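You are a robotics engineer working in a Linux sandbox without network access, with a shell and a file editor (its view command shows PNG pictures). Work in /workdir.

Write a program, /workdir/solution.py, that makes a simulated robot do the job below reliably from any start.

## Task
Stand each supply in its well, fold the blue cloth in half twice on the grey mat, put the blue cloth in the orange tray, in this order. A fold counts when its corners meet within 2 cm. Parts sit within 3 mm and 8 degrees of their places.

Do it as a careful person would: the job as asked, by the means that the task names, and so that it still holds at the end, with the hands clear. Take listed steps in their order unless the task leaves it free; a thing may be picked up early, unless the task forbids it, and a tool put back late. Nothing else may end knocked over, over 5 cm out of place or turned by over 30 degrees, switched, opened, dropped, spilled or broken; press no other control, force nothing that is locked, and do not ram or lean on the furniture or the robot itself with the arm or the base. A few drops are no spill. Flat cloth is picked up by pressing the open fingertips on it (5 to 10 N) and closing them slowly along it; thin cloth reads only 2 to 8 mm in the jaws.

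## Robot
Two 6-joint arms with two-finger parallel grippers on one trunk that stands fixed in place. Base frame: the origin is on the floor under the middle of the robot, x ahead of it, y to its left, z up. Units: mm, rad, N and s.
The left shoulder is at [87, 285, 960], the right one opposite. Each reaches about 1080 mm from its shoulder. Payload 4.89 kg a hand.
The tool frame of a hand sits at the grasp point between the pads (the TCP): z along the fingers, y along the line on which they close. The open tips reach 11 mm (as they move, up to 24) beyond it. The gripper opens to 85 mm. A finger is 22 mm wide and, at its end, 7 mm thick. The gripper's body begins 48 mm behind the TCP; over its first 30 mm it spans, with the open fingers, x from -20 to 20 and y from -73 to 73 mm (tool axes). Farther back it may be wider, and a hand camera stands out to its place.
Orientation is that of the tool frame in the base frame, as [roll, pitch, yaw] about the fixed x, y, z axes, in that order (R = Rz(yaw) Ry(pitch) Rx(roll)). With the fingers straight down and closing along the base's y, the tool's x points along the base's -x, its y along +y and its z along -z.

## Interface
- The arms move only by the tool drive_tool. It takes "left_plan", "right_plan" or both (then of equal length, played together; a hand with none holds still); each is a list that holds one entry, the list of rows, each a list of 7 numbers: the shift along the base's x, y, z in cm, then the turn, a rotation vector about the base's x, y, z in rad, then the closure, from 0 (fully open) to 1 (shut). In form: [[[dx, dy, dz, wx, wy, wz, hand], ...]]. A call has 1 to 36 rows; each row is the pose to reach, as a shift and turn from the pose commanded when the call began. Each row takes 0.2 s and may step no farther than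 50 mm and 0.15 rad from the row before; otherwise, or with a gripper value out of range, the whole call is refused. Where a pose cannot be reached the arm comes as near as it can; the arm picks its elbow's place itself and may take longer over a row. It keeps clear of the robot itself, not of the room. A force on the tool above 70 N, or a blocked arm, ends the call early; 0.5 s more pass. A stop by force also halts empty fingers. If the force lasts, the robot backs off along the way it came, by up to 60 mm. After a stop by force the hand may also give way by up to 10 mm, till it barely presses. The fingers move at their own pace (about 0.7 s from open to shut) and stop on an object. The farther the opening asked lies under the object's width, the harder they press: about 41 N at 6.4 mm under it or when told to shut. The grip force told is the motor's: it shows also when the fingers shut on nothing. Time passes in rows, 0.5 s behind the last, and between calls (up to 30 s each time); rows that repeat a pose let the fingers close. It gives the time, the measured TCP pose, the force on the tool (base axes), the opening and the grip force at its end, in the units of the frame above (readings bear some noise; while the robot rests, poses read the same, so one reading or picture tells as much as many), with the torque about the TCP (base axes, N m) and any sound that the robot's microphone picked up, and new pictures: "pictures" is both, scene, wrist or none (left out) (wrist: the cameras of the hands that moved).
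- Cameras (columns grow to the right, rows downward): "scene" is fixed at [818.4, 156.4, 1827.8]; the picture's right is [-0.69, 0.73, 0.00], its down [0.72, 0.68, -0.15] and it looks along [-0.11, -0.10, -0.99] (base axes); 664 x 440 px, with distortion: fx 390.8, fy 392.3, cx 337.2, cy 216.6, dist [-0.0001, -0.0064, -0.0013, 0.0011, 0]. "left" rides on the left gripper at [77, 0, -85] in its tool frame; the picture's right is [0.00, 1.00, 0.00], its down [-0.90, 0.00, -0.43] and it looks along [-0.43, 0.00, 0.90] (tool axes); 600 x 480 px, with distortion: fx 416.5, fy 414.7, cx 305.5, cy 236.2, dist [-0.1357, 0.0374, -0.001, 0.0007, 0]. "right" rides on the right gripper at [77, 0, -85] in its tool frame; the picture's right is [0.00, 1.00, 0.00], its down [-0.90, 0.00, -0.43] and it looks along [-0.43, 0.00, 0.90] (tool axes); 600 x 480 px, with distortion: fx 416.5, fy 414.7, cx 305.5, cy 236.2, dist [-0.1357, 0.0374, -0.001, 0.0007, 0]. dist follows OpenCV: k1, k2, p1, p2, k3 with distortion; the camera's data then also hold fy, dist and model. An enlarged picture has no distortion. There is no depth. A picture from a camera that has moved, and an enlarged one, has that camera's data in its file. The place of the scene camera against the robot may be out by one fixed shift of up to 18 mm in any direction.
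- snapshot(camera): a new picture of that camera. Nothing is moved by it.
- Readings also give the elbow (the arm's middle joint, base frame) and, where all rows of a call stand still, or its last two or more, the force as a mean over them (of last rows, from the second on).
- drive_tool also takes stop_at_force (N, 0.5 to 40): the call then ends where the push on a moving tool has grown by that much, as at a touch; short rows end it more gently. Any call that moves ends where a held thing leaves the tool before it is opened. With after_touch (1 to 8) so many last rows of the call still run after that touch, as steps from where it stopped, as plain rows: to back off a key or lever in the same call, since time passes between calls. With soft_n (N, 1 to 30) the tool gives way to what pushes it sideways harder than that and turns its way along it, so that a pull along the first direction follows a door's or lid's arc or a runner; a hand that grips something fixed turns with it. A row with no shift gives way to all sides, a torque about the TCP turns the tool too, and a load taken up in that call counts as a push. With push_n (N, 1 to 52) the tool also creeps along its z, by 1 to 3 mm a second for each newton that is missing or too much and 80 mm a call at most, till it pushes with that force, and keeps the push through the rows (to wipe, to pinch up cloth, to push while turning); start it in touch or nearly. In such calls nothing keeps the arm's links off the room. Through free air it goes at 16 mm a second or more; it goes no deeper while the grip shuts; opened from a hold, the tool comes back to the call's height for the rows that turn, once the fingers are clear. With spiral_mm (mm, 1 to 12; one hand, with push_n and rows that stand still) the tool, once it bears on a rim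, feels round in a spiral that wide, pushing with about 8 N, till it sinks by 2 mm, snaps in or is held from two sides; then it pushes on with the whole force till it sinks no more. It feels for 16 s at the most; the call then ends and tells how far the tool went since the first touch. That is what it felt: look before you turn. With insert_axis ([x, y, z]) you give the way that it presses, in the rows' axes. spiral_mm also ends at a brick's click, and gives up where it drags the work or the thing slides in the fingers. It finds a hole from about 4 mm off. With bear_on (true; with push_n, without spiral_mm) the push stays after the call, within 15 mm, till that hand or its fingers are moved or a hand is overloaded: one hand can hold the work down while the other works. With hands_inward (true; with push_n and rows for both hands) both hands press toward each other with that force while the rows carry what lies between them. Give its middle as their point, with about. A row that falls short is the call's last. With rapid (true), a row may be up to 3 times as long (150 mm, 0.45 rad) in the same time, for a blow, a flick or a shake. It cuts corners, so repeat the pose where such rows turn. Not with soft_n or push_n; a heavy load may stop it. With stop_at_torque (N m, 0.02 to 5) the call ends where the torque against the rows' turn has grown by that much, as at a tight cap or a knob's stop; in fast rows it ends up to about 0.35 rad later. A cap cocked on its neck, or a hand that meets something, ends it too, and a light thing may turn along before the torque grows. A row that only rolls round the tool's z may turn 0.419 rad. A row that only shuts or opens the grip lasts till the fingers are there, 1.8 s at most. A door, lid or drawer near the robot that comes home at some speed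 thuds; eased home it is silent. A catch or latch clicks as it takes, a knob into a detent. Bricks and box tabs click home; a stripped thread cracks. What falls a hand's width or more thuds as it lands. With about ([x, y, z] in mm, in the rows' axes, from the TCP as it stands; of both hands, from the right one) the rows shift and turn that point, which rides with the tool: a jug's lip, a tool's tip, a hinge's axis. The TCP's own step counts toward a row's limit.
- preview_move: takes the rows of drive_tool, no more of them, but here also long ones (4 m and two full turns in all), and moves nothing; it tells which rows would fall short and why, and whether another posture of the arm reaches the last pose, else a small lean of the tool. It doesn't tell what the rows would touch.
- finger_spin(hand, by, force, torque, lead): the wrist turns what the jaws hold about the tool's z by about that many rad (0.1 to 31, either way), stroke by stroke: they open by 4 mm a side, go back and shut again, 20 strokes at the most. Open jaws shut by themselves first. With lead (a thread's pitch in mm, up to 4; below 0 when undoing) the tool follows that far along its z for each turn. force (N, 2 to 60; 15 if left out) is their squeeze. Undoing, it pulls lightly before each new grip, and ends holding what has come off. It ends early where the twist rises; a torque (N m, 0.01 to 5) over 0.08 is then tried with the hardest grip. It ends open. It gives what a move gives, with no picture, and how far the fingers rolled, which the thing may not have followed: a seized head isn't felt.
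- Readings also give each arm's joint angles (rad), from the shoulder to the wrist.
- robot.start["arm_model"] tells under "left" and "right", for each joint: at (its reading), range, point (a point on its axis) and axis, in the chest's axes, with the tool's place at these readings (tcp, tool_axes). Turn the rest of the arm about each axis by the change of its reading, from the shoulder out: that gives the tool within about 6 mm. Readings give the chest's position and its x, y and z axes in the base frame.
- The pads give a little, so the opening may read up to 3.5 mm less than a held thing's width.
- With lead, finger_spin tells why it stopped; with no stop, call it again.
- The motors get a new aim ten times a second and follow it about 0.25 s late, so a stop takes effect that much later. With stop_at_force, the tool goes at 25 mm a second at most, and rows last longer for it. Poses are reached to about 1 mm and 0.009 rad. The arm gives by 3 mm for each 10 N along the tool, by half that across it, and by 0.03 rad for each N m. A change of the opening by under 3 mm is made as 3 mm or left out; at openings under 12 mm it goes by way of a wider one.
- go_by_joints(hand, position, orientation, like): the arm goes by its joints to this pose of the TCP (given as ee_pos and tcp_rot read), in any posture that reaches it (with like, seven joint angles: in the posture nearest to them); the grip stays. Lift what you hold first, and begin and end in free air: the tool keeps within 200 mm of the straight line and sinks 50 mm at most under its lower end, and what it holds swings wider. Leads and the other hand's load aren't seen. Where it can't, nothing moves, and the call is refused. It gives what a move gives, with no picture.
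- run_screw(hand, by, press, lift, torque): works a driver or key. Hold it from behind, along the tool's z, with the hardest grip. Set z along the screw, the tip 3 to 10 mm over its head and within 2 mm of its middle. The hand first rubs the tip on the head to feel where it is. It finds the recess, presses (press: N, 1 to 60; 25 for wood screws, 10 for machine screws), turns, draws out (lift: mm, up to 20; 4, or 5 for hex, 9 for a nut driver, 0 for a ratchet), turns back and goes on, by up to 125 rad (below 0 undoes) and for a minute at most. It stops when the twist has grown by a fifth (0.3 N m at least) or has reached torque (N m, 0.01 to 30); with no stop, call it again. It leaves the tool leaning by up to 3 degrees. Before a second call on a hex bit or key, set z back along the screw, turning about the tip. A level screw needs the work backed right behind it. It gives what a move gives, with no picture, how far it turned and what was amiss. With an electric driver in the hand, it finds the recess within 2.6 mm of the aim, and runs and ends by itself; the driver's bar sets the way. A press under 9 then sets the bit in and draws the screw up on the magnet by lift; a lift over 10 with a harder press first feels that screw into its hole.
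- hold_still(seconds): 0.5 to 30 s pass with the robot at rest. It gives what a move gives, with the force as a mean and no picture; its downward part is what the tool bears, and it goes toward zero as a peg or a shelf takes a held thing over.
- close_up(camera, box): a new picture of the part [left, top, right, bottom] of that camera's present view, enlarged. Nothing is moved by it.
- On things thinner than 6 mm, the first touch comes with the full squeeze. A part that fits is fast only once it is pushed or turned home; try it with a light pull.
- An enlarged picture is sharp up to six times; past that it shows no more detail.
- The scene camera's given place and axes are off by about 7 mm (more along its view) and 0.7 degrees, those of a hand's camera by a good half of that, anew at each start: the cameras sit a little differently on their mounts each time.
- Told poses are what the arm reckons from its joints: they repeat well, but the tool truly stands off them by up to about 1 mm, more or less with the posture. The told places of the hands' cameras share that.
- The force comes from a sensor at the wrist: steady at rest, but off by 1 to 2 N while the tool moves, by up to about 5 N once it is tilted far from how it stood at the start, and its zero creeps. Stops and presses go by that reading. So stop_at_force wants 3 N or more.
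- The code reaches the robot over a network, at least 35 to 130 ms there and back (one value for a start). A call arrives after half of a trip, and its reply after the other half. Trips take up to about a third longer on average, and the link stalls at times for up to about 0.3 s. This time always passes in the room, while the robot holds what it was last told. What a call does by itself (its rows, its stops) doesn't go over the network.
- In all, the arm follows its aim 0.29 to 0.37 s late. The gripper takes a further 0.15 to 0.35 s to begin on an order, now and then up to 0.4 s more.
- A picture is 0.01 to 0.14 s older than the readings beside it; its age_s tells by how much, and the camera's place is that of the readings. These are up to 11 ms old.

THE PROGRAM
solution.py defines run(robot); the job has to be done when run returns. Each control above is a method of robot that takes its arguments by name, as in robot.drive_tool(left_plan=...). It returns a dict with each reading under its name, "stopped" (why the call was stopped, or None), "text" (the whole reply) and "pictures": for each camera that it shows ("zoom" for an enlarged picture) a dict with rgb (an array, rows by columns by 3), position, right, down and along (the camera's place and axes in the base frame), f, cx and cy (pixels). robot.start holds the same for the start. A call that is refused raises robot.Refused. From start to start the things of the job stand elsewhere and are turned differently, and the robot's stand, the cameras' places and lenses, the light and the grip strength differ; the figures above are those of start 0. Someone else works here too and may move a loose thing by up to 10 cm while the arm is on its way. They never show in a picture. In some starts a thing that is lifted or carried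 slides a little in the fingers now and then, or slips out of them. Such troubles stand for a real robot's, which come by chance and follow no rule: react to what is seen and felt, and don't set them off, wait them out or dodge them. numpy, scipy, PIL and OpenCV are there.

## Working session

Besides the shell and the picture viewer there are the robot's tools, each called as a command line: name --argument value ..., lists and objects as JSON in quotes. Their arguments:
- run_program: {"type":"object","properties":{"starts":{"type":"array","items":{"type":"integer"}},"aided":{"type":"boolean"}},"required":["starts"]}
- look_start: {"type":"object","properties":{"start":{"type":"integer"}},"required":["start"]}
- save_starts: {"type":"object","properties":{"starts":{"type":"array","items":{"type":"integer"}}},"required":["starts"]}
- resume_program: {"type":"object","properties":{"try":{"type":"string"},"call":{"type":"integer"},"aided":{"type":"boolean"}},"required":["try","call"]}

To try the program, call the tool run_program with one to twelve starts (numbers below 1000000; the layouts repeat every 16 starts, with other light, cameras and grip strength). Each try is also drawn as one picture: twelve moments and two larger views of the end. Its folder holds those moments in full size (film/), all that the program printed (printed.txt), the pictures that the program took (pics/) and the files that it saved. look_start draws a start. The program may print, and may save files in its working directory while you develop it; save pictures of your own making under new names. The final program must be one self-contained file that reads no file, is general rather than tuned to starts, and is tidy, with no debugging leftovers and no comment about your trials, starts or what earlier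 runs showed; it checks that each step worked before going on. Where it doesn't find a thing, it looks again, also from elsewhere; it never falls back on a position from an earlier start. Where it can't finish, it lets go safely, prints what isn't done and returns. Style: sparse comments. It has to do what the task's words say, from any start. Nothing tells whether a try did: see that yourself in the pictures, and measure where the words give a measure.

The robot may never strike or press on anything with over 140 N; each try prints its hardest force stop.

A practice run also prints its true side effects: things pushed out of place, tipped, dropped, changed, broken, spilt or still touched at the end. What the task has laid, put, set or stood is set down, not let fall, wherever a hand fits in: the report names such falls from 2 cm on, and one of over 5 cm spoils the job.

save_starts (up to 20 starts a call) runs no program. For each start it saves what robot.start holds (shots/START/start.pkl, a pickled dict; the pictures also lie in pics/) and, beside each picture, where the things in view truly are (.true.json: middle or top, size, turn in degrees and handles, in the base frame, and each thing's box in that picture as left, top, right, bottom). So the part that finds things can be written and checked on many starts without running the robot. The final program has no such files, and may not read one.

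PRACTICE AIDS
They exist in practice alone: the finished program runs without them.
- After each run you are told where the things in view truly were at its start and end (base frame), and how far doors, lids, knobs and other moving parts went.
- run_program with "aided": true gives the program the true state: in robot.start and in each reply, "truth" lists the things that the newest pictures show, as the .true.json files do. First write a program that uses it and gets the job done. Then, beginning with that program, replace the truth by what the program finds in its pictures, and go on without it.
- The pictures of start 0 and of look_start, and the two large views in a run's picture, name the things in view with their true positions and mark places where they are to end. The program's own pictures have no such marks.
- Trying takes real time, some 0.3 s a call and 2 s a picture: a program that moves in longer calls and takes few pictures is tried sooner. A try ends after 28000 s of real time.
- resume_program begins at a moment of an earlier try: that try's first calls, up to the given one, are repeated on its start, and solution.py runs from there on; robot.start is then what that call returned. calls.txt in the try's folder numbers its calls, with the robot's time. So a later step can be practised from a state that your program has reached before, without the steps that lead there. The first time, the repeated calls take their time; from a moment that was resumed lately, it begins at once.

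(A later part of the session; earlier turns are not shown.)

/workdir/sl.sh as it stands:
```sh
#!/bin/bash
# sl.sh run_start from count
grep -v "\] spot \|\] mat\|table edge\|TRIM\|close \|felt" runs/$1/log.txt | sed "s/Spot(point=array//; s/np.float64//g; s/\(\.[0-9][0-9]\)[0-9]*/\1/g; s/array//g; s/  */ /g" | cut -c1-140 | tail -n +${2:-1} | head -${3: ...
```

run_program --starts '[53,55,56,68]' --aided true

```text
start 53: the program ran to its end; ended at 866 s after 365 calls; force stops 0; side effects: none; picture: runs/042_start53/film.png
truly, at the start (base frame, mm): glue stick middle [771.0, 306.0, 784.0], turned 52.0 degrees; small alcohol bottle middle [735.0, 197.0, 793.0], turned -2.0 degrees; grease pot middle [708.0, 483.0, 768.0], turned -30.0 degrees; dust brush middle [827.0, 461.0, 779.0], turned -52.0 degrees; scouring block middle [696.0, 377.0, 770.0], turned 158.0 degrees; blue cloth middle [908.0, -4.0, 760.0], its own corners [[872.0, 100.0, 743.0], [911.0, 12.0, 743.0], [1003.0, -34.0, 743.0], [819.0, -42.0, 743.0]], 31% lying open; grey mat top [865.0, 0.0, 742.0], turned -90.0 degrees; care tray top [850.0, -320.0, 744.0], turned -90.0 degrees
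truly, at the end (base frame, mm): glue stick middle [909.0, 434.0, 792.0], turned 25.0 degrees; small alcohol bottle middle [910.0, 386.0, 800.0], turned -35.0 degrees; grease pot middle [910.0, 335.0, 776.0], turned -153.0 degrees; dust brush middle [910.0, 288.0, 787.0], turned -120.0 degrees; scouring block middle [909.0, 241.0, 778.0], turned 90.0 degrees; blue cloth middle [908.0, -4.0, 760.0], its own corners [[872.0, 100.0, 743.0], [911.0, 12.0, 743.0], [1003.0, -34.0, 743.0], [819.0, -42.0, 743.0]], 31% lying open; grey mat top [865.0, 0.0, 742.0], turned -90.0 degrees; care tray top [850.0, -320.0, 744.0], turned -90.0 degrees

start 55: the program ran to its end; ended at 919 s after 362 calls; force stops 0; side effects: none; picture: runs/042_start55/film.png
truly, at the start (base frame, mm): glue stick middle [852.0, 297.0, 784.0], turned 159.0 degrees; small alcohol bottle middle [743.0, 312.0, 792.0], turned 167.0 degrees; grease pot middle [729.0, 189.0, 768.0], turned 4.0 degrees; dust brush middle [691.0, 273.0, 779.0], turned -114.0 degrees; scouring block middle [757.0, 388.0, 770.0], turned 93.0 degrees; blue cloth middle [865.0, -102.0, 759.0], its own corners [[881.0, 14.0, 744.0], [892.0, -81.0, 743.0], [944.0, -158.0, 743.0], [764.0, -114.0, 743.0]], 32% lying open; grey mat top [865.0, -100.0, 742.0], turned -90.0 degrees; care tray top [850.0, -420.0, 744.0], turned -90.0 degrees; orange tray middle [850.0, -420.0, 751.0], turned -90.0 degrees
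truly, at the end (base frame, mm): glue stick middle [727.0, 378.0, 784.0], turned -140.0 degrees; small alcohol bottle middle [766.0, 320.0, 759.0], turned 102.0 degrees; grease pot middle [781.0, 177.0, 768.0], turned -10.0 degrees; dust brush middle [910.0, 187.0, 787.0], turned -114.0 degrees; scouring block middle [719.0, 438.0, 770.0], turned 126.0 degrees; blue cloth middle [865.0, -102.0, 759.0], its own corners [[881.0, 14.0, 744.0], [892.0, -81.0, 743.0], [944.0, -158.0, 743.0], [764.0, -114.0, 743.0]], 32% lying open; care tray top [850.0, -420.0, 744.0], turned -90.0 degrees

start 56: the program ran to its end; ended at 890 s after 378 calls; force stops 0; side effects: none; picture: runs/042_start56/film.png
truly, at the start (base frame, mm): glue stick middle [632.0, 152.0, 784.0], turned -168.0 degrees; small alcohol bottle middle [697.0, 156.0, 792.0], turned -67.0 degrees; grease pot middle [731.0, 68.0, 768.0], turned 19.0 degrees; dust brush middle [758.0, 304.0, 779.0], turned -116.0 degrees; scouring block middle [786.0, 423.0, 770.0], turned -149.0 degrees; blue cloth middle [814.0, -185.0, 757.0], its own corners [[901.0, -93.0, 744.0], [842.0, -170.0, 743.0], [870.0, -285.0, 743.0], [705.0, -166.0, 743.0]], 36% lying open; grey mat top [815.0, -150.0, 742.0], turned -90.0 degrees; care tray top [800.0, -470.0, 744.0], turned -90.0 degrees; orange tray middle [800.0, -470.0, 751.0], turned -90.0 degrees
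truly, at the end (base frame, mm): glue stick middle [859.0, 284.0, 792.0], turned 102.0 degrees; small alcohol bottle middle [674.0, 241.0, 792.0], turned -83.0 degrees; grease pot middle [860.0, 185.0, 776.0], turned 17.0 degrees; dust brush middle [859.0, 137.0, 787.0], turned -84.0 degrees; scouring block middle [673.0, 90.0, 770.0], turned 86.0 degrees; blue cloth middle [814.0, -185.0, 757.0], its own corners [[901.0, -93.0, 744.0], [842.0, -170.0, 743.0], [870.0, -285.0, 743.0], [705.0, -166.0, 743.0]], 36% lying open; grey mat top [815.0, -150.0, 742.0], turned -90.0 degrees; care tray top [800.0, -470.0, 744.0], turned -90.0 degrees; orange tray middle [800.0, -470.0, 751.0], turned -90.0 degrees

start 68: the program ran to its end; ended at 772 s after 307 calls; force stops 0; side effects: none; picture: runs/042_start68/film.png
truly, at the start (base frame, mm): glue stick middle [947.0, -231.0, 784.0], turned -8.0 degrees; small alcohol bottle middle [741.0, -318.0, 792.0], turned -26.0 degrees; grease pot middle [693.0, -275.0, 768.0], turned 82.0 degrees; dust brush middle [826.0, -261.0, 779.0], turned -168.0 degrees; scouring block middle [874.0, -82.0, 770.0], turned -144.0 degrees; blue cloth middle [601.0, -594.0, 759.0], its own corners [[692.0, -513.0, 743.0], [635.0, -599.0, 743.0], [606.0, -702.0, 746.0], [533.0, -524.0, 743.0]], 33% lying open; grey mat top [576.0, -576.0, 742.0], turned -135.0 degrees; care tray top [339.0, -792.0, 744.0], turned -135.0 degrees
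truly, at the end (base frame, mm): glue stick middle [800.0, -161.0, 784.0], turned -106.0 degrees; small alcohol bottle middle [743.0, -233.0, 792.0], turned 94.0 degrees; grease pot middle [845.0, -371.0, 776.0], turned 90.0 degrees; dust brush middle [864.0, -108.0, 749.0], turned -102.0 degrees; scouring block middle [875.0, -79.0, 770.0], turned -142.0 degrees; blue cloth middle [601.0, -594.0, 759.0], its own corners [[692.0, -513.0, 743.0], [635.0, -599.0, 743.0], [606.0, -702.0, 746.0], [533.0, -524.0, 743.0]], 33% lying open; grey mat top [576.0, -576.0, 742.0], turned -135.0 degrees; care tray top [339.0, -792.0, 744.0], turned -135.0 degrees
```

```bash
cd /workdir && for s in 53 55 56 68; do echo == $s; ./sl.sh 042_start$s 1 400 | grep "COURSE\|FUMBLE\|MISTAKE\|ends\|righting\|DONE\|BACK\|TROUBLE\|Error\|TRUE" | awk '{$1=""; if($2=="TRUE"){t=$0} else {if($2=="COURSE"){printf " ->%s\n", t; t=""; printf "%s %s %s", $3,$4,$5} else printf " |%s", substr($0,1,($2=="righting")?22:($2=="ends"?18:8))}} END{print " ->" t}' | sed 's/TRUE [a-z]* [a-z]*//'; done
```

```text
== 53
 ->
glue stick 2.05 | FUMBLE  ->  [782.0, 373.0, 753.0] 90.0 tilt 90
glue stick 0.0 | ends [0.34 0.47 ] | righting True (([779. ->  [783.0, 373.0, 753.0] 91.0 tilt 90
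glue stick 0.0 | ends [0.33 0.45] | righting True (([779. ->  [783.0, 373.0, 753.0] 91.0 tilt 90
dust brush 2.05 | FUMBLE  ->  [826.0, 321.0, 749.0] -65.0 tilt 90
dust brush 0.0 | ends [0.38 0.87] | righting True (([842. ->  [772.0, 270.0, 779.0] 46.0 tilt 0
grease pot 2.16 | FUMBLE  ->  [761.0, 513.0, 756.0] -70.0 tilt 90
grease pot 0.0 | ends [0.31 0.54] | righting True (([757. ->  [727.0, 509.0, 768.0] -152.0 tilt 0
scouring block 2.36 | FUMBLE  ->  [834.0, 294.0, 770.0] 113.0 tilt 0
glue stick 0.0 | ends [0.31 0.45] | righting True (([782. ->  [734.0, 394.0, 784.0] 100.0 tilt 0
scouring block 2.17 ->  [909.0, 241.0, 778.0] 90.0 tilt 0
alcohol bottle 3.18 | FUMBLE  ->  [820.0, 275.0, 792.0] 11.0 tilt 0
dust brush 0.0 | ends [0.32 0.88] | righting True (([749. ->  [732.0, 239.0, 779.0] -45.0 tilt 0
alcohol bottle 2.06 | BACK ->  [810.0, 274.0, 792.0] 10.0 tilt 0
grease pot 2.06 ->  [910.0, 335.0, 776.0] -153.0 tilt 0
alcohol bottle 2.26 ->  [910.0, 386.0, 800.0] -35.0 tilt 0
dust brush 2.55 ->  [910.0, 288.0, 787.0] -120.0 tilt 0
glue stick 2.73 | ALL DON ->  [909.0, 434.0, 792.0] 25.0 tilt 0
== 55
 ->
grease pot 2.04 ->  [693.0, 119.0, 768.0] -4.0 tilt 0
glue stick 2.06 | FUMBLE  ->  [819.0, 363.0, 753.0] -117.0 tilt 90
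glue stick 0.0 | ends [0.88 0.84] | righting True (([820. ->  [815.0, 362.0, 753.0] -118.0 tilt 90
glue stick 0.0 | ends [0.10 0.21] | righting True (([811. ->  [815.0, 362.0, 753.0] -118.0 tilt 90
alcohol bottle 2.07 | FUMBLE  ->  [824.0, 308.0, 759.0] 99.0 tilt 90
alcohol bottle 0.0 | ends [0.34 0.59] | righting True (([672. ->  [824.0, 308.0, 759.0] 99.0 tilt 90
alcohol bottle 0.0 | ends [0.33 0.73] | righting False (([798 ->  [823.0, 311.0, 759.0] 99.0 tilt 90
dust brush 2.03 | FUMBLE  ->  [768.0, 245.0, 749.0] -106.0 tilt 90
dust brush 0.0 | ends [0.33 0.88 ] | righting True (([753. ->  [730.0, 229.0, 779.0] -114.0 tilt 0
scouring block 2.43 | FUMBLE  ->  [721.0, 355.0, 763.0] 121.0 tilt 90
scouring block 0.0 | righting True (([721. ->  [729.0, 438.0, 763.0] 121.0 tilt 90
scouring block 0.0 | righting True (([726. ->  [721.0, 434.0, 770.0] 121.0 tilt 180
alcohol bottle 0.0 | ends [0.32 0.34 ] | righting True (([671. ->  [823.0, 311.0, 759.0] 99.0 tilt 90
glue stick 0.0 | ends [0.70 0.77] | righting False (([822 ->  [775.0, 410.0, 753.0] -105.0 tilt 90
grease pot 2.06 | FUMBLE  ->  [781.0, 177.0, 768.0] -10.0 tilt 0
alcohol bottle 0.0 | ends [0.37 0.76] | righting False (([815 ->  [766.0, 320.0, 759.0] 102.0 tilt 90
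glue stick 0.0 | ends [0.80 0.81] | righting True (([777. ->  [727.0, 378.0, 784.0] -140.0 tilt 180
dust brush 2.03 ->  [910.0, 187.0, 787.0] -114.0 tilt 0
== 56
 ->
alcohol bottle 2.05 | FUMBLE  ->  [737.0, 105.0, 759.0] 60.0 tilt 90
alcohol bottle 0.0 | ends [0.48 0.80] | righting True (([715. ->  [721.0, 210.0, 759.0] 60.0 tilt 90
alcohol bottle 0.0 | ends [0.32 0.7 ] | righting True (([708. ->  [769.0, 159.0, 759.0] 38.0 tilt 90
dust brush 2.05 | FUMBLE  ->  [775.0, 221.0, 749.0] -111.0 tilt 90
dust brush 0.0 | ends [0.24 0.87] | righting True (([792. ->  [716.0, 303.0, 779.0] -84.0 tilt 0
grease pot 2.06 | FUMBLE  ->  [772.0, 82.0, 768.0] 17.0 tilt 0
glue stick 2.06 | FUMBLE  ->  [629.0, 66.0, 753.0] -138.0 tilt 90
glue stick 0.0 | ends [0.84 0.89] | righting True (([633. ->  [679.0, 149.0, 784.0] 104.0 tilt 180
scouring block 2.6 | FUMBLE  ->  [767.0, 307.0, 752.0] 74.0 tilt 90
scouring block 0.0 | righting True (([764. ->  [682.0, 390.0, 811.0] -10.0 tilt 179
alcohol bottle 0.0 | ends [0.39 0.80] | righting False (([779 ->
grease pot 2.05 ->
alcohol bottle 0.0 | ends [0.38 0.79] | righting True (([670. ->
glue stick 2.06 ->
dust brush 2.48 ->
scouring block 2.51 ->  [748.0, 99.0, 763.0] 86.0 tilt 90
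scouring block 0.0 | righting True (([745. ->  [673.0, 90.0, 770.0] 86.0 tilt 0
alcohol bottle 0.0 | ends [0.38 0.79] | righting True (([667. ->  [674.0, 241.0, 792.0] -83.0 tilt 0
== 68
 ->
dust brush 2.06 | FUMBLE  ->  [864.0, -112.0, 749.0] -105.0 tilt 90
dust brush 0.0 | ends [0.42 0.84] | righting True None ->  [864.0, -112.0, 749.0] -105.0 tilt 90
dust brush 0.0 | ends [0.39 0.86] | righting True None ->  [864.0, -112.0, 749.0] -105.0 tilt 90
alcohol bottle 2.06 | FUMBLE  ->  [744.0, -265.0, 759.0] 94.0 tilt 90
alcohol bottle 0.0 | ends [0.49 0.85] | righting True (([ 758 ->  [762.0, -256.0, 759.0] 95.0 tilt 90
grease pot 0.0 | ends [0.46 0.60] | righting True (([ 656 ->  [657.0, -315.0, 768.0] 90.0 tilt 0
alcohol bottle 0.0 | ends [0.45 0.83] | righting True (([ 778 ->  [743.0, -233.0, 792.0] 94.0 tilt 0
glue stick 2.35 | FUMBLE  ->  [873.0, -144.0, 753.0] 99.0 tilt 90
glue stick 0.0 | ends [0.35 0.44] | righting True (([ 840 ->  [873.0, -140.0, 753.0] 98.0 tilt 90
glue stick 0.0 | ends [0.37 0.45 ] | righting True (([ 840 ->  [873.0, -140.0, 753.0] 98.0 tilt 90
glue stick 0.0 | ends [0.36 0.44] | righting True (([ 839 ->  [850.0, -169.0, 753.0] -170.0 tilt 90
dust brush 0.0 | ends [0.38 0.87] | righting True None ->  [864.0, -108.0, 749.0] -102.0 tilt 90
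grease pot 2.06 | FUMBLE  ->  [745.0, -346.0, 768.0] 90.0 tilt 0
alcohol bottle 0.0 | ends [1.01 0.80] | righting True None ->  [743.0, -233.0, 792.0] 94.0 tilt 0
glue stick 0.0 | ends [0.36 0.35] | righting True (([ 849 ->  [800.0, -161.0, 784.0] -106.0 tilt 0
dust brush 0.0 | ends [0.36 0.88] | righting True None ->  [864.0, -108.0, 749.0] -102.0 tilt 90
grease pot 2.05 ->  [845.0, -371.0, 776.0] 90.0 tilt 0
dust brush 0.0 | ends [0.34 0.88] | righting True None ->  [864.0, -108.0, 749.0] -102.0 tilt 90
```

```bash
cd /workdir && wc -l src/* && cat src/a_base.py
```

```text
   307 src/a_base.py
   149 src/b_plan.py
   237 src/c_room.py
   171 src/d_see.py
    92 src/dbg.py
   508 src/e_cloth.py
    20 src/exp.py
    20 src/exp_fold.py
    31 src/exp_loop.py
     6 src/exp_sup.py
   124 src/f_find.py
   293 src/g_supplies.py
    11 src/kin_test.py
    13 src/logwrap.py
    19 src/off.py
   387 src/old2_e_cloth.py
   422 src/old3_e_cloth.py
   541 src/old4_e_cloth.py
   464 src/old5_e_cloth.py
   213 src/old_base.py
    66 src/old_dbg.py
   288 src/old_e_cloth.py
   116 src/x_edge.py
  4498 total
"""Stands the supplies in their wells, folds the cloth twice on the mat and lays it in the tray.

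A pose is six numbers: the point between the shut fingertips, the yaw (the hand camera sits behind
that direction) and the lean, a level vector toward which the fingers tip.
"""
from collections import namedtuple
from itertools import combinations, islice, permutations, product

import cv2
import numpy as np
from scipy import ndimage, optimize
from scipy.spatial.distance import cdist
from scipy.spatial.transform import Rotation as Rot

HANDS = ("left", "right")
OTHER = {"left": "right", "right": "left"}
FULL_OPENING = 85.0
TIP = 24.0
CAMERA_PLACE = np.array([77.0, 0.0, -85.0])
CAMERA_TILT = 0.445


class Failure(Exception):
    pass


# ---------------------------------------------------------------- geometry

def norm(v):
    return float(np.linalg.norm(v))


def unit(v):
    return np.asarray(v, float) / max(norm(v), 1e-9)


def heading(v):
    return float(np.arctan2(v[1], v[0]))


def along(angle):
    return np.array([np.cos(angle), np.sin(angle)])


def across(v):
    return np.array([-v[1], v[0]])


def turned(v, angle):
    return v[0] * along(angle) + v[1] * across(along(angle))


def wrap(angle, period=2 * np.pi):
    return (angle + period / 2) % period - period / 2


def at(xy, z):
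    xy = np.asarray(xy, float)
    return np.concatenate([xy[..., :2], np.broadcast_to(z, xy.shape[:-1])[..., None]], -1)


def make_pose(point, yaw, lean=(0.0, 0.0)):
    return np.array([*point, yaw, *lean], float)


def shifted(pose, shift):
    return pose + np.r_[shift, np.zeros(6 - len(shift))]


def raised(pose, height):
    return shifted(pose, [0.0, 0.0, height])


def tool_frame(pose):
    """TCP and tool axes of a pose."""
    lean = cv2.Rodrigues(np.array([pose[5], -pose[4], 0.0]))[0]
    c, s = along(pose[3])
    axes = lean @ np.array([[-c, -s, 0.0], [-s, c, 0.0], [0.0, 0.0, -1.0]])
    return pose[:3] - TIP * axes[:, 2], axes


def pose_of(point, axes):
    lean = unit(axes[:2, 2]) * np.arctan2(norm(axes[:2, 2]), -axes[2, 2])
    return make_pose(point, heading(Rot.from_rotvec([-lean[1], lean[0], 0.0]).apply(-axes[:, 0])), lean)


def tip_retreat(opening):
    """How far the opened fingertips stand behind the shut ones."""
    return 57.15 - np.sqrt(57.15 ** 2 - (opening / 2 - 5.9) ** 2)


class View:
    """One picture with its camera; error is the shift and turn of the camera on its mount."""

    def __init__(self, picture, camera, error=np.zeros(6)):
        self.picture, self.camera = picture, camera
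        self.rgb = np.ascontiguousarray(picture["rgb"])
        axes = np.array([picture[k] for k in ("right", "down", "along")], float)
        self.pos = np.array(picture["position"], float) + error[:3] @ axes
        self.axes = cv2.Rodrigues(np.array(error[3:], float))[0] @ axes
        self.f = np.array([picture["f"], picture.get("fy", picture["f"])], float)
        self.c = np.array([picture["cx"], picture["cy"]], float)
        self.dist = np.array(picture.get("dist", np.zeros(5)), float)
        self.size = np.array(self.rgb.shape[1::-1])

    def project(self, points):
        q = (np.asarray(points, float) - self.pos) @ self.axes.T
        depth = np.maximum(q[..., 2], 1.0)
        x, y = q[..., 0] / depth, q[..., 1] / depth
        k1, k2, p1, p2, k3 = self.dist
        r = np.minimum(x * x + y * y, 1.5)
        gain = 1 + r * (k1 + r * (k2 + r * k3))
        u = x * gain + 2 * p1 * x * y + p2 * (r + 2 * x * x)
        v = y * gain + 2 * p2 * x * y + p1 * (r + 2 * y * y)
        return np.stack([u, v], -1) * self.f + self.c

    def rays(self, pixels):
        pixels = np.asarray(pixels, float)
        flat = ((pixels - self.c) / self.f).reshape(-1, 1, 2)
        if self.dist.any():
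            flat = cv2.undistortPoints(flat, np.eye(3), self.dist)
        rays = np.c_[flat[:, 0], np.ones(len(flat))] @ self.axes
        return rays.reshape(pixels.shape[:-1] + (3,))

    def on_level(self, pixels, z):
        rays = self.rays(pixels)
        return (self.pos + rays * ((z - self.pos[2]) / rays[..., 2:]))[..., :2]

    def shows(self, points, margin=3):
        pixels = self.project(points)
        return ((pixels >= margin) & (pixels < self.size - margin)).all(-1)

    def sample(self, points, image=None):
        """The picture at a two-dimensional array of points; zero outside it."""
        pixels = np.clip(self.project(points), -9, 9999).astype(np.float32)
        image = (self.rgb if image is None else image).astype(np.float32)
        return cv2.remap(image, pixels[..., 0], pixels[..., 1], cv2.INTER_LINEAR)


class Grid:
    """A square map of a level plane."""

    def __init__(self, centre, half, step, angle=0.0):
        self.step = step
        self.axes = np.array([along(angle), across(along(angle))])
        self.origin = np.asarray(centre, float)[:2] - half * self.axes.sum(0)
        count = int(2 * half / step) + 1
        self.points = self.place(np.stack(np.meshgrid(np.arange(count), np.arange(count)), -1))

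    def place(self, cells):
        return self.origin + np.asarray(cells, float) * self.step @ self.axes

    def cell(self, xy):
        return (np.asarray(xy, float)[..., :2] - self.origin) @ self.axes.T / self.step


# ---------------------------------------------------------------- the robot

class Arm:
    """What one arm can reach, and the room that it takes."""

    def __init__(self, start, hand):
        model = start["arm_model"][hand]
        point, axis, tcp = (np.array(model[k], float) for k in ("point", "axis", "tcp"))
        side = axis[1]
        self.base = np.array(start["chest position"]) + point[0] @ np.array(start["chest axes"])
        self.offset = (tcp - point[0]) @ side
        self.upper, self.fore = (norm(np.cross(point[j] - point[i], side)) for i, j in ((1, 3), (3, 4)))
        self.wrist = abs((point[6] - point[5]) @ axis[5])
        self.pitch_limit = model["range"][4][1]
        self.tool = abs((tcp - point[5]) @ axis[6])

    def wrist_frame(self, pos, axes):
        z = axes[:, 2]
        centre = pos - self.tool * z - self.base
        turn = heading(centre) - np.arcsin(np.clip(self.offset / norm(centre[:2]), -1, 1))
        side = np.array([-np.sin(turn), np.cos(turn), 0.0])
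        ahead = unit([-z[2] * side[1], z[2] * side[0], z[0] * side[1] - z[1] * side[0]])
        return centre - self.wrist * ahead - self.offset * side, side, ahead, turn

    def unwound(self, pose):
        """The same pose with its yaw inside the last joint's range."""
        turn = self.wrist_frame(*tool_frame(pose))[3]
        return make_pose(pose[:3], turn + wrap(pose[3] - turn), pose[4:])

    def spare(self, pose):
        """Margin to the arm's limits, about in mm."""
        pos, axes = tool_frame(pose)
        wrist, side, ahead, turn = self.wrist_frame(pos, axes)
        roll = np.arctan2(-axes[:, 1] @ ahead, -axes[:, 0] @ ahead)
        roll = pose[3] - turn + wrap(roll - pose[3] + turn)
        bend = (self.fore ** 2 + wrist @ wrist - self.upper ** 2) / (2 * self.fore * norm(wrist))
        pitch = (np.arctan2(wrist[:2] @ along(turn), wrist[2]) + np.arccos(np.clip(bend, -1, 1))
                 + np.arctan2(ahead[2], ahead[:2] @ along(turn)))
        return min(self.upper + self.fore - norm(wrist), norm(wrist) - 200, 200 * (self.pitch_limit - pitch),
                   200 * (2.95 - abs(roll)), 500 * (0.92 - abs(axes[:, 2] @ side)))

    def balls(self, pose):
        """Rows of centre and radius; the last nine are the fingers."""
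        pos, axes = tool_frame(pose)
        wrist, side, ahead, _ = self.wrist_frame(pos, axes)
        far = min(norm(wrist), self.upper + self.fore - 1)
        out = (self.upper ** 2 - self.fore ** 2 + far ** 2) / (2 * far)
        w = unit(wrist)
        over = np.array([-w[2] * side[1], w[2] * side[0], w[0] * side[1] - w[1] * side[0]])
        elbow = w * out + over * np.sqrt(max(self.upper ** 2 - out ** 2, 0))
        inward = self.offset * side
        arm = np.array([(inward, elbow + inward), (elbow - 0.3 * inward, elbow + 1.27 * inward), (elbow, wrist),
                        (wrist - 0.15 * inward, wrist + inward),
                        (wrist + inward - 20 * ahead, wrist + inward + self.wrist * ahead)]) + self.base
        hand = np.array([((0, 0, -self.tool - 20), (0, 0, -85)), ((-45, 0, -130), (85, 0, -100)),
                         ((0, -45, -65), (0, 45, -65)), ((0, 0, -50), (0, 0, 5))]) @ axes.T + pos
        ends = np.vstack([arm, hand])
        part = np.linspace(0, 1, 9)[:, None]
        centres = ends[:, :1] * (1 - part) + ends[:, 1:] * part
        return np.c_[centres.reshape(-1, 3), np.repeat([62, 64, 46, 48, 48, 48, 30, 26, 20], 9)]


def gap(one, other):
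    return float((cdist(one[:, :3], other[:, :3]) - one[:, 3:] - other[:, 3]).min(initial=np.inf))


class Body:
    """Motion in absolute poses, readings and pictures."""

    def __init__(self, robot):
        self.robot = robot
        self.state = robot.start
        self.arm = {h: Arm(robot.start, h) for h in HANDS}
        self.aim = {h: self.pose(h) for h in HANDS}
        self.opening = {h: min(self.width(h), FULL_OPENING) for h in HANDS}
        self.error = {camera: np.zeros(6) for camera in HANDS + ("scene",)}

    def pose(self, hand):
        axes = Rot.from_euler("xyz", self.state[hand + "_tcp_rot"]).as_matrix()
        return self.arm[hand].unwound(pose_of(np.array(self.state[hand + "_ee_pos"]) + TIP * axes[:, 2], axes))

    def width(self, hand):
        return self.state[hand + "_gripper_width"]

    def force(self, hand):
        return np.array(self.state[hand + "_ft_force"], float)

    def play(self, poses, openings, **options):
        """Runs one row for each pose and opening; tells why it stopped early, if it did."""
        count = len(next(iter(poses.values())))
        for first in range(0, count, 36):
            last = min(first + 36, count)
            call = dict(options)
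            for hand in poses:
                pos, axes = tool_frame(self.aim[hand])
                rows = []
                for pose, opening in zip(poses[hand][first:last], openings[hand][first:last]):
                    to, to_axes = tool_frame(pose)
                    row = (*(to - pos) / 10, *Rot.from_matrix(to_axes @ axes.T).as_rotvec(),
                           np.clip(1 - opening / FULL_OPENING, 0, 1))
                    rows.append([float(v) for v in row])
                call[hand + "_plan"] = [rows]
            self.state = self.robot.drive_tool(**call)
            stopped = self.state["stopped"] or ("out of reach" if "out of reach" in self.state["text"] else None)
            for hand in poses:
                self.opening[hand] = openings[hand][last - 1]
                yielded = stopped or "push_n" in options or "soft_n" in options
                self.aim[hand] = self.pose(hand) if yielded else poses[hand][last - 1]
            if stopped:
                return stopped
        return None

    def follow(self, *frames, speed=220.0, opening=None, dwell=0, **options):
        """Moves through frames, each a pose for the same one or two hands."""
        poses = {h: [self.aim[h]] for h in frames[0]}
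        for frame in frames:
            steps = {h: frame[h] - poses[h][-1] for h in poses}
            seconds = max(max(norm(s[:3]) / speed, (abs(s[3]) + norm(s[4:])) / 0.68) for s in steps.values())
            count = max(1, int(np.ceil(5 * seconds)))
            for hand, step in steps.items():
                poses[hand] += [frame[hand] - step * k / count for k in reversed(range(count))]
        poses = {h: rows[1:] + rows[-1:] * dwell for h, rows in poses.items()}
        openings = {h: [self.opening[h] if opening is None else opening] * len(poses[h]) for h in poses}
        return self.play(poses, openings, **options)

    def trim(self, frame):
        """Takes out what a touch has left between the commanded and the true poses of free, resting hands."""
        off = {h: frame[h] for h in frame if norm((self.pose(h) - frame[h]) * [1, 1, 1, 80, 80, 80]) > 1.5}
        if off: note("TRIM", *[self.pose(h) - frame[h] for h in off])
        self.aim.update({h: self.pose(h) for h in off})
        return off and self.follow(off, dwell=1)

    def move(self, hand, *poses, **options):
        return self.follow(*({hand: pose} for pose in poses), **options)

    def grip(self, hands, *openings, **options):
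        return self.play({h: [self.aim[h]] * len(openings) for h in hands}, {h: openings for h in hands}, **options)

    def look(self, camera):
        return View(self.robot.snapshot(camera=camera)["pictures"][camera], camera, self.error[camera])

    def enlarge(self, view, points):
        """A close-up of the part of a camera's present view that holds the points."""
        pixels = view.project(points)
        low, high = pixels.min(0), pixels.max(0)
        half = view.size * np.clip(((high - low) / view.size).max(), 1 / 6, 1) / 2
        centre = np.clip((low + high) / 2, half, view.size - half)
        box = [int(round(v)) for v in (*(centre - half), *(centre + half))]
        picture = self.robot.close_up(camera=view.camera, box=box)["pictures"]["zoom"]
        return View(picture, view.camera, self.error[view.camera])
```

```bash
cd /workdir && cat src/b_plan.py src/c_room.py
```

```text
# ---------------------------------------------------------------- planning

# Where a hand is wanted, with the lean along and across its yaw that it would like. With level, the lean
# across is kept. With a hold, it is the fingertips' lower edge that comes to the point.
Wish = namedtuple("Wish", "point yaw tilt level hold", defaults=((0.0, 0.0), False, None))
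PAD_HALF_WIDTH = 10.0
TRUNK_CORNER = np.array([105.0, -160.0])
POSE_SCALE = np.array([1, 1, 1, 120, 250, 250])


class Planner:
    """Finds leans and ways that are in reach and keep clear of the table, the things and the other arm."""

    def __init__(self, body, table):
        self.body = body
        self.table = table
        self.front = np.zeros(3)
        self.things = np.zeros((0, 4))
        self.random = np.random.default_rng(0)

    def clear(self, hand, pose, spare=12.0):
        """The arm's balls if it can take the pose, else None."""
        arm = self.body.arm[hand]
        if arm.spare(pose) < spare:
            return None
        balls = arm.balls(pose)
        away = np.hypot(np.maximum(self.front[2] - balls[:, :2] @ self.front[:2], 0), np.maximum(balls[:, 2] - self.table, 0))
        trunk = np.linalg.norm(np.maximum((balls[:, :3] - arm.base)[:, ::2] - TRUNK_CORNER, 0), axis=1)
        if (np.minimum(away, trunk) - balls[:, 3])[:-9].min() < 20:
            return None
        return balls if gap(balls, self.things) > 0 else None

    def choices(self, hand, wish, before):
        """Yields cost, pose and balls of the leans that the arm can take, cheapest first."""
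        way = along(wish.yaw)
        more = np.array(list(product(np.arange(-7, 8) * 0.09, [0.0] if wish.level else np.arange(-5, 6) * 0.14)))
        leans = (more + wish.tilt) @ [way, across(way)]
        costs = more ** 2 @ [3.0, 1.0] + (0 if before is None else 0.3 * ((leans - before[4:]) ** 2).sum(1))
        for i in np.argsort(costs):
            pose, size = make_pose(wish.point, wish.yaw, leans[i]), norm(leans[i])
            if size > max(0.85, norm(wish.tilt) + 0.05):
                continue
            poses = [pose]
            if wish.hold:
                tilt = leans[i] @ way
                edge = np.clip(tilt / 0.2, -0.8, 0.8)
                pose = shifted(pose, PAD_HALF_WIDTH * at(edge * way + abs(edge) * wish.hold.deeper, abs(tilt)))
                poses = [pose, shifted(pose, -wish.hold.stroke)]
            balls = [self.clear(hand, p) for p in poses]
            if all(b is not None for b in balls):
                yield costs[i], pose, np.vstack(balls)

    def frame(self, wishes, before=None):
        """The cheapest poses for the wishes, with their cost. A hand with no wish is drawn back."""
        sources = [self.choices(h, wishes[h], before and before[h]) if h in wishes
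                   else iter([(0.0, None, self.body.arm[h].balls(self.drawn_back(h)))]) for h in HANDS]
        lists = [[], []]
        for count in (1, 14):
            for found, source in zip(lists, sources):
                found += islice(source, count)
                if not found:
                    return np.inf, None
            for pair in sorted(product(*lists), key=lambda pair: pair[0][0] + pair[1][0]):
                if gap(pair[0][2], pair[1][2]) > 14:
                    poses = {h: choice[1] for h, choice in zip(HANDS, pair) if h in wishes}
                    if before is None or self.passable(before, poses):
                        return pair[0][0] + pair[1][0], poses
        return np.inf, None

    def frames(self, steps, before=None, limit=np.inf):
        total, frames = 0.0, []
        for wishes in steps:
            cost, before = self.frame(wishes, before)
            total += cost
            if total >= limit:
                return np.inf, None
            frames.append(before)
        return total, frames

    def passable(self, start, end, least=None):
        start, end = {**self.body.aim, **start}, {**self.body.aim, **end}
        count = int(max(norm((end[h] - start[h]) * POSE_SCALE) for h in HANDS) / 35) + 2
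        least = least or min(6.0, gap(*(self.body.arm[h].balls(start[h]) for h in HANDS)))
        for part in np.arange(count, 0, -1) / count:
            balls = [self.clear(h, start[h] + (end[h] - start[h]) * part, 4.0) for h in HANDS]
            if any(b is None for b in balls) or gap(*balls) < least:
                return False
        return True

    def routes(self, start, goal):
        high = [{h: raised(f[h], max(0.0, self.table + 190 - f[h][2])) for h in goal} for f in (start, goal)]
        drawn = {h: self.drawn_back(h) for h in goal}
        yield from ([], high[1:], high[:1], high)
        for h, k in product(goal, repeat=2):
            yield [high[0], {**high[0], h: high[1][h]}, high[1]]
            yield [high[0], {**high[0], h: drawn[h]}, drawn, {**drawn, k: high[1][k]}, high[1]]
        yield from self.detours(start, goal)

    def detours(self, start, goal):
        """Grows random ways from both ends till they can be joined."""
        trees = [[start]], [[goal]]
        for k in range(600):
            grown, other = trees[k % 2], trees[1 - k % 2]
            way = grown[self.random.integers(len(grown))]
            hand = self.random.choice(list(goal))
            step = (self.drawn_back(hand) - way[-1][hand]) * self.random.random(6) + self.random.normal(0, 50, 6) / POSE_SCALE
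            node = {**way[-1], hand: way[-1][hand] + step * self.random.random()}
            if self.passable(way[-1], node) and self.clear(hand, raised(node[hand], -40)) is not None:
                grown.append(way + [node])
                rest = min(other, key=lambda rest: sum(norm((rest[-1][h] - node[h]) * POSE_SCALE) for h in goal))
                if self.passable(node, rest[-1]):
                    yield (grown[-1] + rest[::-1])[1:-1][::1 - 2 * (k % 2)]

    def travel(self, goal, opening=None):
        """Takes empty hands to the goal: straight if that is clear, else higher up or by a detour."""
        body = self.body
        if not self.passable(goal, goal, 6.0):
            return False
        for _ in range(3):
            start = {h: body.aim[h] for h in goal}
            for route in self.routes(start, goal):
                if all(self.passable(a, b) for a, b in zip([start] + route, route + [goal])):
                    if not (body.follow(*route, goal, opening=opening, dwell=2) or body.trim(goal)):
                        return True
                    break
            note("TRAVEL TROUBLE", goal); rep(body, "TT")
            for hand in goal:
                body.move(hand, shifted(body.aim[hand], at(50 * unit((self.drawn_back(hand) - body.aim[hand])[:2]), 25)))
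        return False

    def approach(self, frame, opening):
        """Brings the hands to the frame; a hand that has no part in it is drawn back."""
        return self.travel({h: frame[h] if h in frame else self.drawn_back(h) for h in HANDS}, opening)

    def drawn_back(self, hand):
        return make_pose(self.body.arm[hand].base + [430.0, 0.0, 80.0], 0.0)

    def park(self, hands=HANDS):
        return self.travel({h: self.drawn_back(h) for h in hands})

    def camera_pose(self, hand, target, bearing, slant, distance, above=0.0, roll=0.0):
        """A pose from which the hand camera sees the target, that angle above the picture's middle."""
        sight = at(along(bearing) * np.sin(slant), -np.cos(slant))
        pose = make_pose(np.zeros(3), bearing, along(bearing) * (slant + above - CAMERA_TILT))
        axes = tool_frame(pose)[1]
        pose[:3] = target - distance * sight - axes @ CAMERA_PLACE + TIP * axes[:, 2]
        return self.body.arm[hand].unwound(pose)


# ---------------------------------------------------------------- the bench

USUAL_TABLE_HEIGHT = 740.0
MAT_HALF = np.array([175.0, 180.0])
MAT_THICKNESS = 2.0


def balanced(rgb, white):
    """Shares of red, green and blue, with the given colour as neutral."""
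    rgb = (np.asarray(rgb, np.float32) + 2) / (white + 2)
    return rgb / rgb.sum(-1, keepdims=True)


def blobs(mask, least=1):
    """The mask's connected parts, largest first."""
    count, labels, stats, _ = cv2.connectedComponentsWithStats(mask.astype(np.uint8))
    order = sorted(range(1, count), key=lambda i: -stats[i, cv2.CC_STAT_AREA])
    return [labels == i for i in order if stats[i, cv2.CC_STAT_AREA] >= least]


def find_mat(view, z):
    """Middle and direction of the dark square on the light table."""
    centre = view.on_level(view.c, z)
    best = (0.0, None, None)
    for angle in heading(centre) + np.radians(np.arange(-45, 45, 2.0)):
        grid = Grid(centre, 750, 5.0, angle)
        grey = np.log(view.sample(at(grid.points, z)).min(-1) + 10)
        sides = []
        for axis, sign in product((0, 1), (1, -1)):
            rise = np.roll(grey, -2 * sign, 1 - axis) - np.roll(grey, 2 * sign, 1 - axis)
            rise = ndimage.uniform_filter1d(np.clip(rise, -0.3, 0.6), 64, axis)
            sides.append(np.roll(rise, -sign * int(MAT_HALF[axis] / grid.step), 1 - axis))
        score = cv2.blur(np.mean(sides, 0), (3, 3))
        row, column = np.unravel_index(score.argmax(), score.shape)
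        if score[row, column] > best[0]:
            best = (score[row, column], grid.points[row, column], angle)
    score, middle, angle = best
    if score < 0.36:
        return None
    return middle, heading(middle) + wrap(angle - heading(middle), np.pi / 2)


def mat_edges(view, middle, angle, z, search):
    """Pixels on each side of the mat, as {side: pixels}."""
    found = {}
    out = np.arange(-search - 6, search + 6.1, 0.5)
    spots = np.linspace(-160, 160, 41)
    for side in range(4):
        normal = along(angle + side * np.pi / 2)
        foot = middle + normal * MAT_HALF[side % 2] + np.outer(spots, across(normal))
        points = at(foot[:, None] + out[:, None] * normal, z)
        rgb = sum(view.sample(points + at(across(normal) * k, 0)) for k in (-2, -1, 0, 1, 2)) / 5
        grey = ndimage.gaussian_filter1d(rgb.mean(-1), 2.5, axis=1)
        rise = np.gradient(grey, axis=1)
        peak = 12 + rise[:, 12:-12].argmax(1)
        rows = np.arange(len(spots))
        inner, outer = rgb[rows, peak - 11], rgb[rows, peak + 11]
        ratio = outer.mean(1) / (inner.mean(1) + 1)
        good = (ratio > 1.45) & (ratio < 3.2) & (abs(balanced(inner, outer) - 1 / 3).max(1) < 0.06)
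        good &= view.shows(points[rows, peak - 11]) & view.shows(points[rows, peak + 11])
        a, b, c = (rise[rows, peak + k] for k in (-1, 0, 1))
        offset = out[peak] + np.clip(0.25 * (a - c) / np.minimum(a - 2 * b + c, -1e-6), -0.5, 0.5)
        agree = np.zeros(len(spots), bool)
        for i, j in combinations(np.flatnonzero(good)[::2], 2):
            line = offset[i] + (offset[j] - offset[i]) * (spots - spots[i]) / (spots[j] - spots[i])
            near = good & (abs(offset - line) < 0.9)
            agree = near if near.sum() > agree.sum() else agree
        if agree.sum() >= 9:
            found[side] = view.project(at(foot + offset[:, None] * normal, z))[agree]
    return found


def adjust(views, mat, height_doubt):
    """Fits the mat (x, y, z, angle, half sides) and each camera's mounting error to the mat's edges."""
    cameras = sorted({view.camera for view in views})
    doubt = [60.0, 60.0, height_doubt, 0.1, 0.3, 0.3]
    for camera in cameras:
        doubt += [14.0] * 3 + [0.012] * 3 if camera == "scene" else [3.5] * 3 + [0.006] * 3
    doubt = np.array(doubt)
    first = np.r_[mat, np.zeros(6 * len(cameras))]

    def unpack(x):
        values = first + x * doubt
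        errors = dict(zip(cameras, values[6:].reshape(-1, 6)))
        return values[:6], errors, [View(v.picture, v.camera, errors[v.camera]) for v in views]

    def misses(x):
        fit, _, moved = unpack(x)
        return np.concatenate([
            (view.on_level(pixels, fit[2]) - fit[:2]) @ along(fit[3] + side * np.pi / 2) - fit[4 + side % 2]
            for view, sides in zip(moved, edges) for side, pixels in sides.items()])

    x = np.zeros(len(first))
    for search in (34, 10, 4):
        fit, _, moved = unpack(x)
        edges = [mat_edges(view, fit[:2], fit[3], fit[2], search) for view in moved]
        if not any(edges):
            raise Failure("the mat's edges are not visible")
        x = optimize.least_squares(lambda x: np.r_[misses(x) / 0.8, x], x, loss="soft_l1", f_scale=2.0).x
    return unpack(x)[:2] + (float(np.median(abs(misses(x)))),)


class Bench:
    """Where the mat and the table are, and from where they are watched."""

    def __init__(self, body):
        self.body = body
        self.plan = Planner(body, USUAL_TABLE_HEIGHT)
        self.z = USUAL_TABLE_HEIGHT + MAT_THICKNESS
        self.scene = body.look("scene")
        found = find_mat(self.scene, self.z)
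        if found is None:
            self.plan.park()
            self.scene = body.look("scene")
            found = find_mat(self.scene, self.z)
        if found is None:
            raise Failure("the mat was not found")
        self.middle, self.angle = found
        self.posts = self.find_posts()

    @property
    def table(self):
        return self.z - MAT_THICKNESS

    @property
    def forward(self):
        return along(self.angle)

    def inland(self, points):
        """How far the points lie behind the table's near edge."""
        return points @ self.forward - self.plan.front[2]

    def place(self, inland, aside):
        return self.middle + turned([inland - self.inland(self.middle), aside], self.angle)

    def square(self, centre, half, z):
        return at([centre + turned(np.multiply(s, half), self.angle) for s in product((-1, 1), repeat=2)], z)

    def shade(self, balls, points):
        """The share of the points that the balls hide from the scene camera."""
        sights = points - self.scene.pos
        sights /= np.linalg.norm(sights, axis=1, keepdims=True)
        centres = balls[:, :3] - self.scene.pos
        apart = (centres ** 2).sum(1) - (sights @ centres.T) ** 2
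        return float((apart < (balls[:, 3] + 15) ** 2).any(1).mean())

    def lookouts(self, hand, centre, slants):
        """Cost, pose and balls of the poses from which the hand sees an area; hiding it from the scene camera costs."""
        area = at(Grid(centre, 210, 35.0, self.angle).points.reshape(-1, 2), self.z)
        arm = self.body.arm[hand]
        straight = heading(centre - arm.base[:2]) + 0.3 * np.sign(arm.offset)
        for swing, slant in product(np.arange(-5, 6) * 0.2, slants):
            pose = self.plan.camera_pose(hand, at(centre, self.z), straight + swing, slant, 490, 0.1)
            balls = self.plan.clear(hand, pose, 25)
            if balls is not None:
                yield 30 * self.shade(balls, area) + swing ** 2 + 2 * slant, pose, balls

    def find_posts(self):
        """A pose for each hand that looks at the mat."""
        lists = [self.lookouts(hand, self.middle, (0.5, 0.62, 0.75)) for hand in HANDS]
        for pair in sorted(product(*lists), key=lambda pair: pair[0][0] + pair[1][0]):
            if gap(pair[0][2], pair[1][2]) > 90:
                return {h: choice[1] for h, choice in zip(HANDS, pair)}
        raise Failure("the hands cannot look at the mat")

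    def stand_back(self):
        if not self.plan.travel(self.posts, FULL_OPENING):
            raise Failure("the arms cannot get clear")

    def calibrate(self):
        """Views the mat from several sides and corrects the cameras by it."""
        body, plan = self.body, self.plan
        self.stand_back()
        self.watch = [self.scene] + [body.look(h) for h in HANDS]
        views = [body.enlarge(self.scene, self.square(self.middle - 20 * self.forward, (220, 195), self.z))] + self.watch[1:]
        if QUICK: return self.refit(views, 0.5)
        self.refit(views, 40.0)
        height_doubt = 0.01 if self.feel_height() else 40.0
        self.stand_back()
        for hand in HANDS:
            for swings in ((1.9, 1.6, 1.3, 1.0, 0.7, 0.4), (-1.9, -1.6, -1.3, -1.0, -0.7, -0.4)):
                for swing, slant in product(swings, (0.35, 0.2, 0.5)):
                    target = at(self.middle - 40 * along(self.angle), self.z)
                    pose = plan.camera_pose(hand, target, self.posts[hand][3] + swing, slant, 400, 0.05)
                    balls = plan.clear(hand, pose)
                    other = body.arm[OTHER[hand]].balls(body.aim[OTHER[hand]])
                    if balls is not None and gap(balls, other) > 40 and plan.travel({hand: pose}):
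                        body.grip([hand], FULL_OPENING)
                        views.append(body.look(hand))
                        break
            self.stand_back()
        self.refit(views, height_doubt)

    def feel_height(self):
        """Touches the mat where it is bare."""
        body, grid = self.body, Grid(self.middle, 170, 5.0, self.angle)
        colours = self.scene.sample(at(grid.points, self.z)) / self.white["scene"]
        room = grid.step * ndimage.distance_transform_edt(np.pad(abs(np.log(colours + 0.01)).max(-1) < 0.35, 1))[1:-1, 1:-1]
        merit = np.minimum(room, 50) - self.inland(grid.points) / 20
        point = at(grid.points[np.unravel_index(merit.argmax(), merit.shape)], self.z)
        hand = min(HANDS, key=lambda h: norm(point - body.arm[h].base))
        pose = make_pose(point, heading(point - body.arm[hand].base))
        if not self.plan.approach({hand: raised(pose, 130)}, 0):
            return False
        body.move(hand, raised(pose, 16), speed=120, dwell=1)
        touched = body.move(hand, raised(pose, -16), speed=8, stop_at_force=4)
        rep(body, "felt", [hand])
        if touched:
            self.z = body.pose(hand)[2]
        body.move(hand, raised(pose, 130))
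        return bool(touched)

    def refit(self, views, height_doubt):
        mat, errors, miss = adjust(views, np.r_[self.middle, self.z, self.angle, MAT_HALF], height_doubt)
        note("mat", mat, miss, errors)
        if miss > 1.0:
            raise Failure("the cameras do not agree on the mat")
        self.middle, self.z, self.angle = mat[:2], mat[2], mat[3]
        self.plan.table = self.table
        self.plan.front = self.table_edge(View(views[0].picture, "scene", errors["scene"]))
        self.body.error.update(errors)
        self.scene = View(self.scene.picture, "scene", errors["scene"])
        self.white = {view.camera: self.mat_colour(view) for view in views}

    def table_edge(self, view):
        """The inward normal of the table's near edge, and its offset."""
        out = np.arange(MAT_HALF[0] + 8, MAT_HALF[0] + 120, 0.5)
        points = at([[self.middle + turned([-x, y], self.angle) for x in out] for y in range(-150, 151, 5)], self.table)
        fall = -ndimage.gaussian_filter1d(np.median(view.sample(points).mean(-1), 0), 2.0, order=1)
        note("table edge", out[fall.argmax()])
        return np.r_[self.forward, self.middle @ self.forward - out[fall.argmax()]]

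    def mat_colour(self, view):
        points = at(Grid(self.middle, 150, 6.0, self.angle).points, self.z)
        return np.median(view.sample(points)[view.shows(points)], 0)
```

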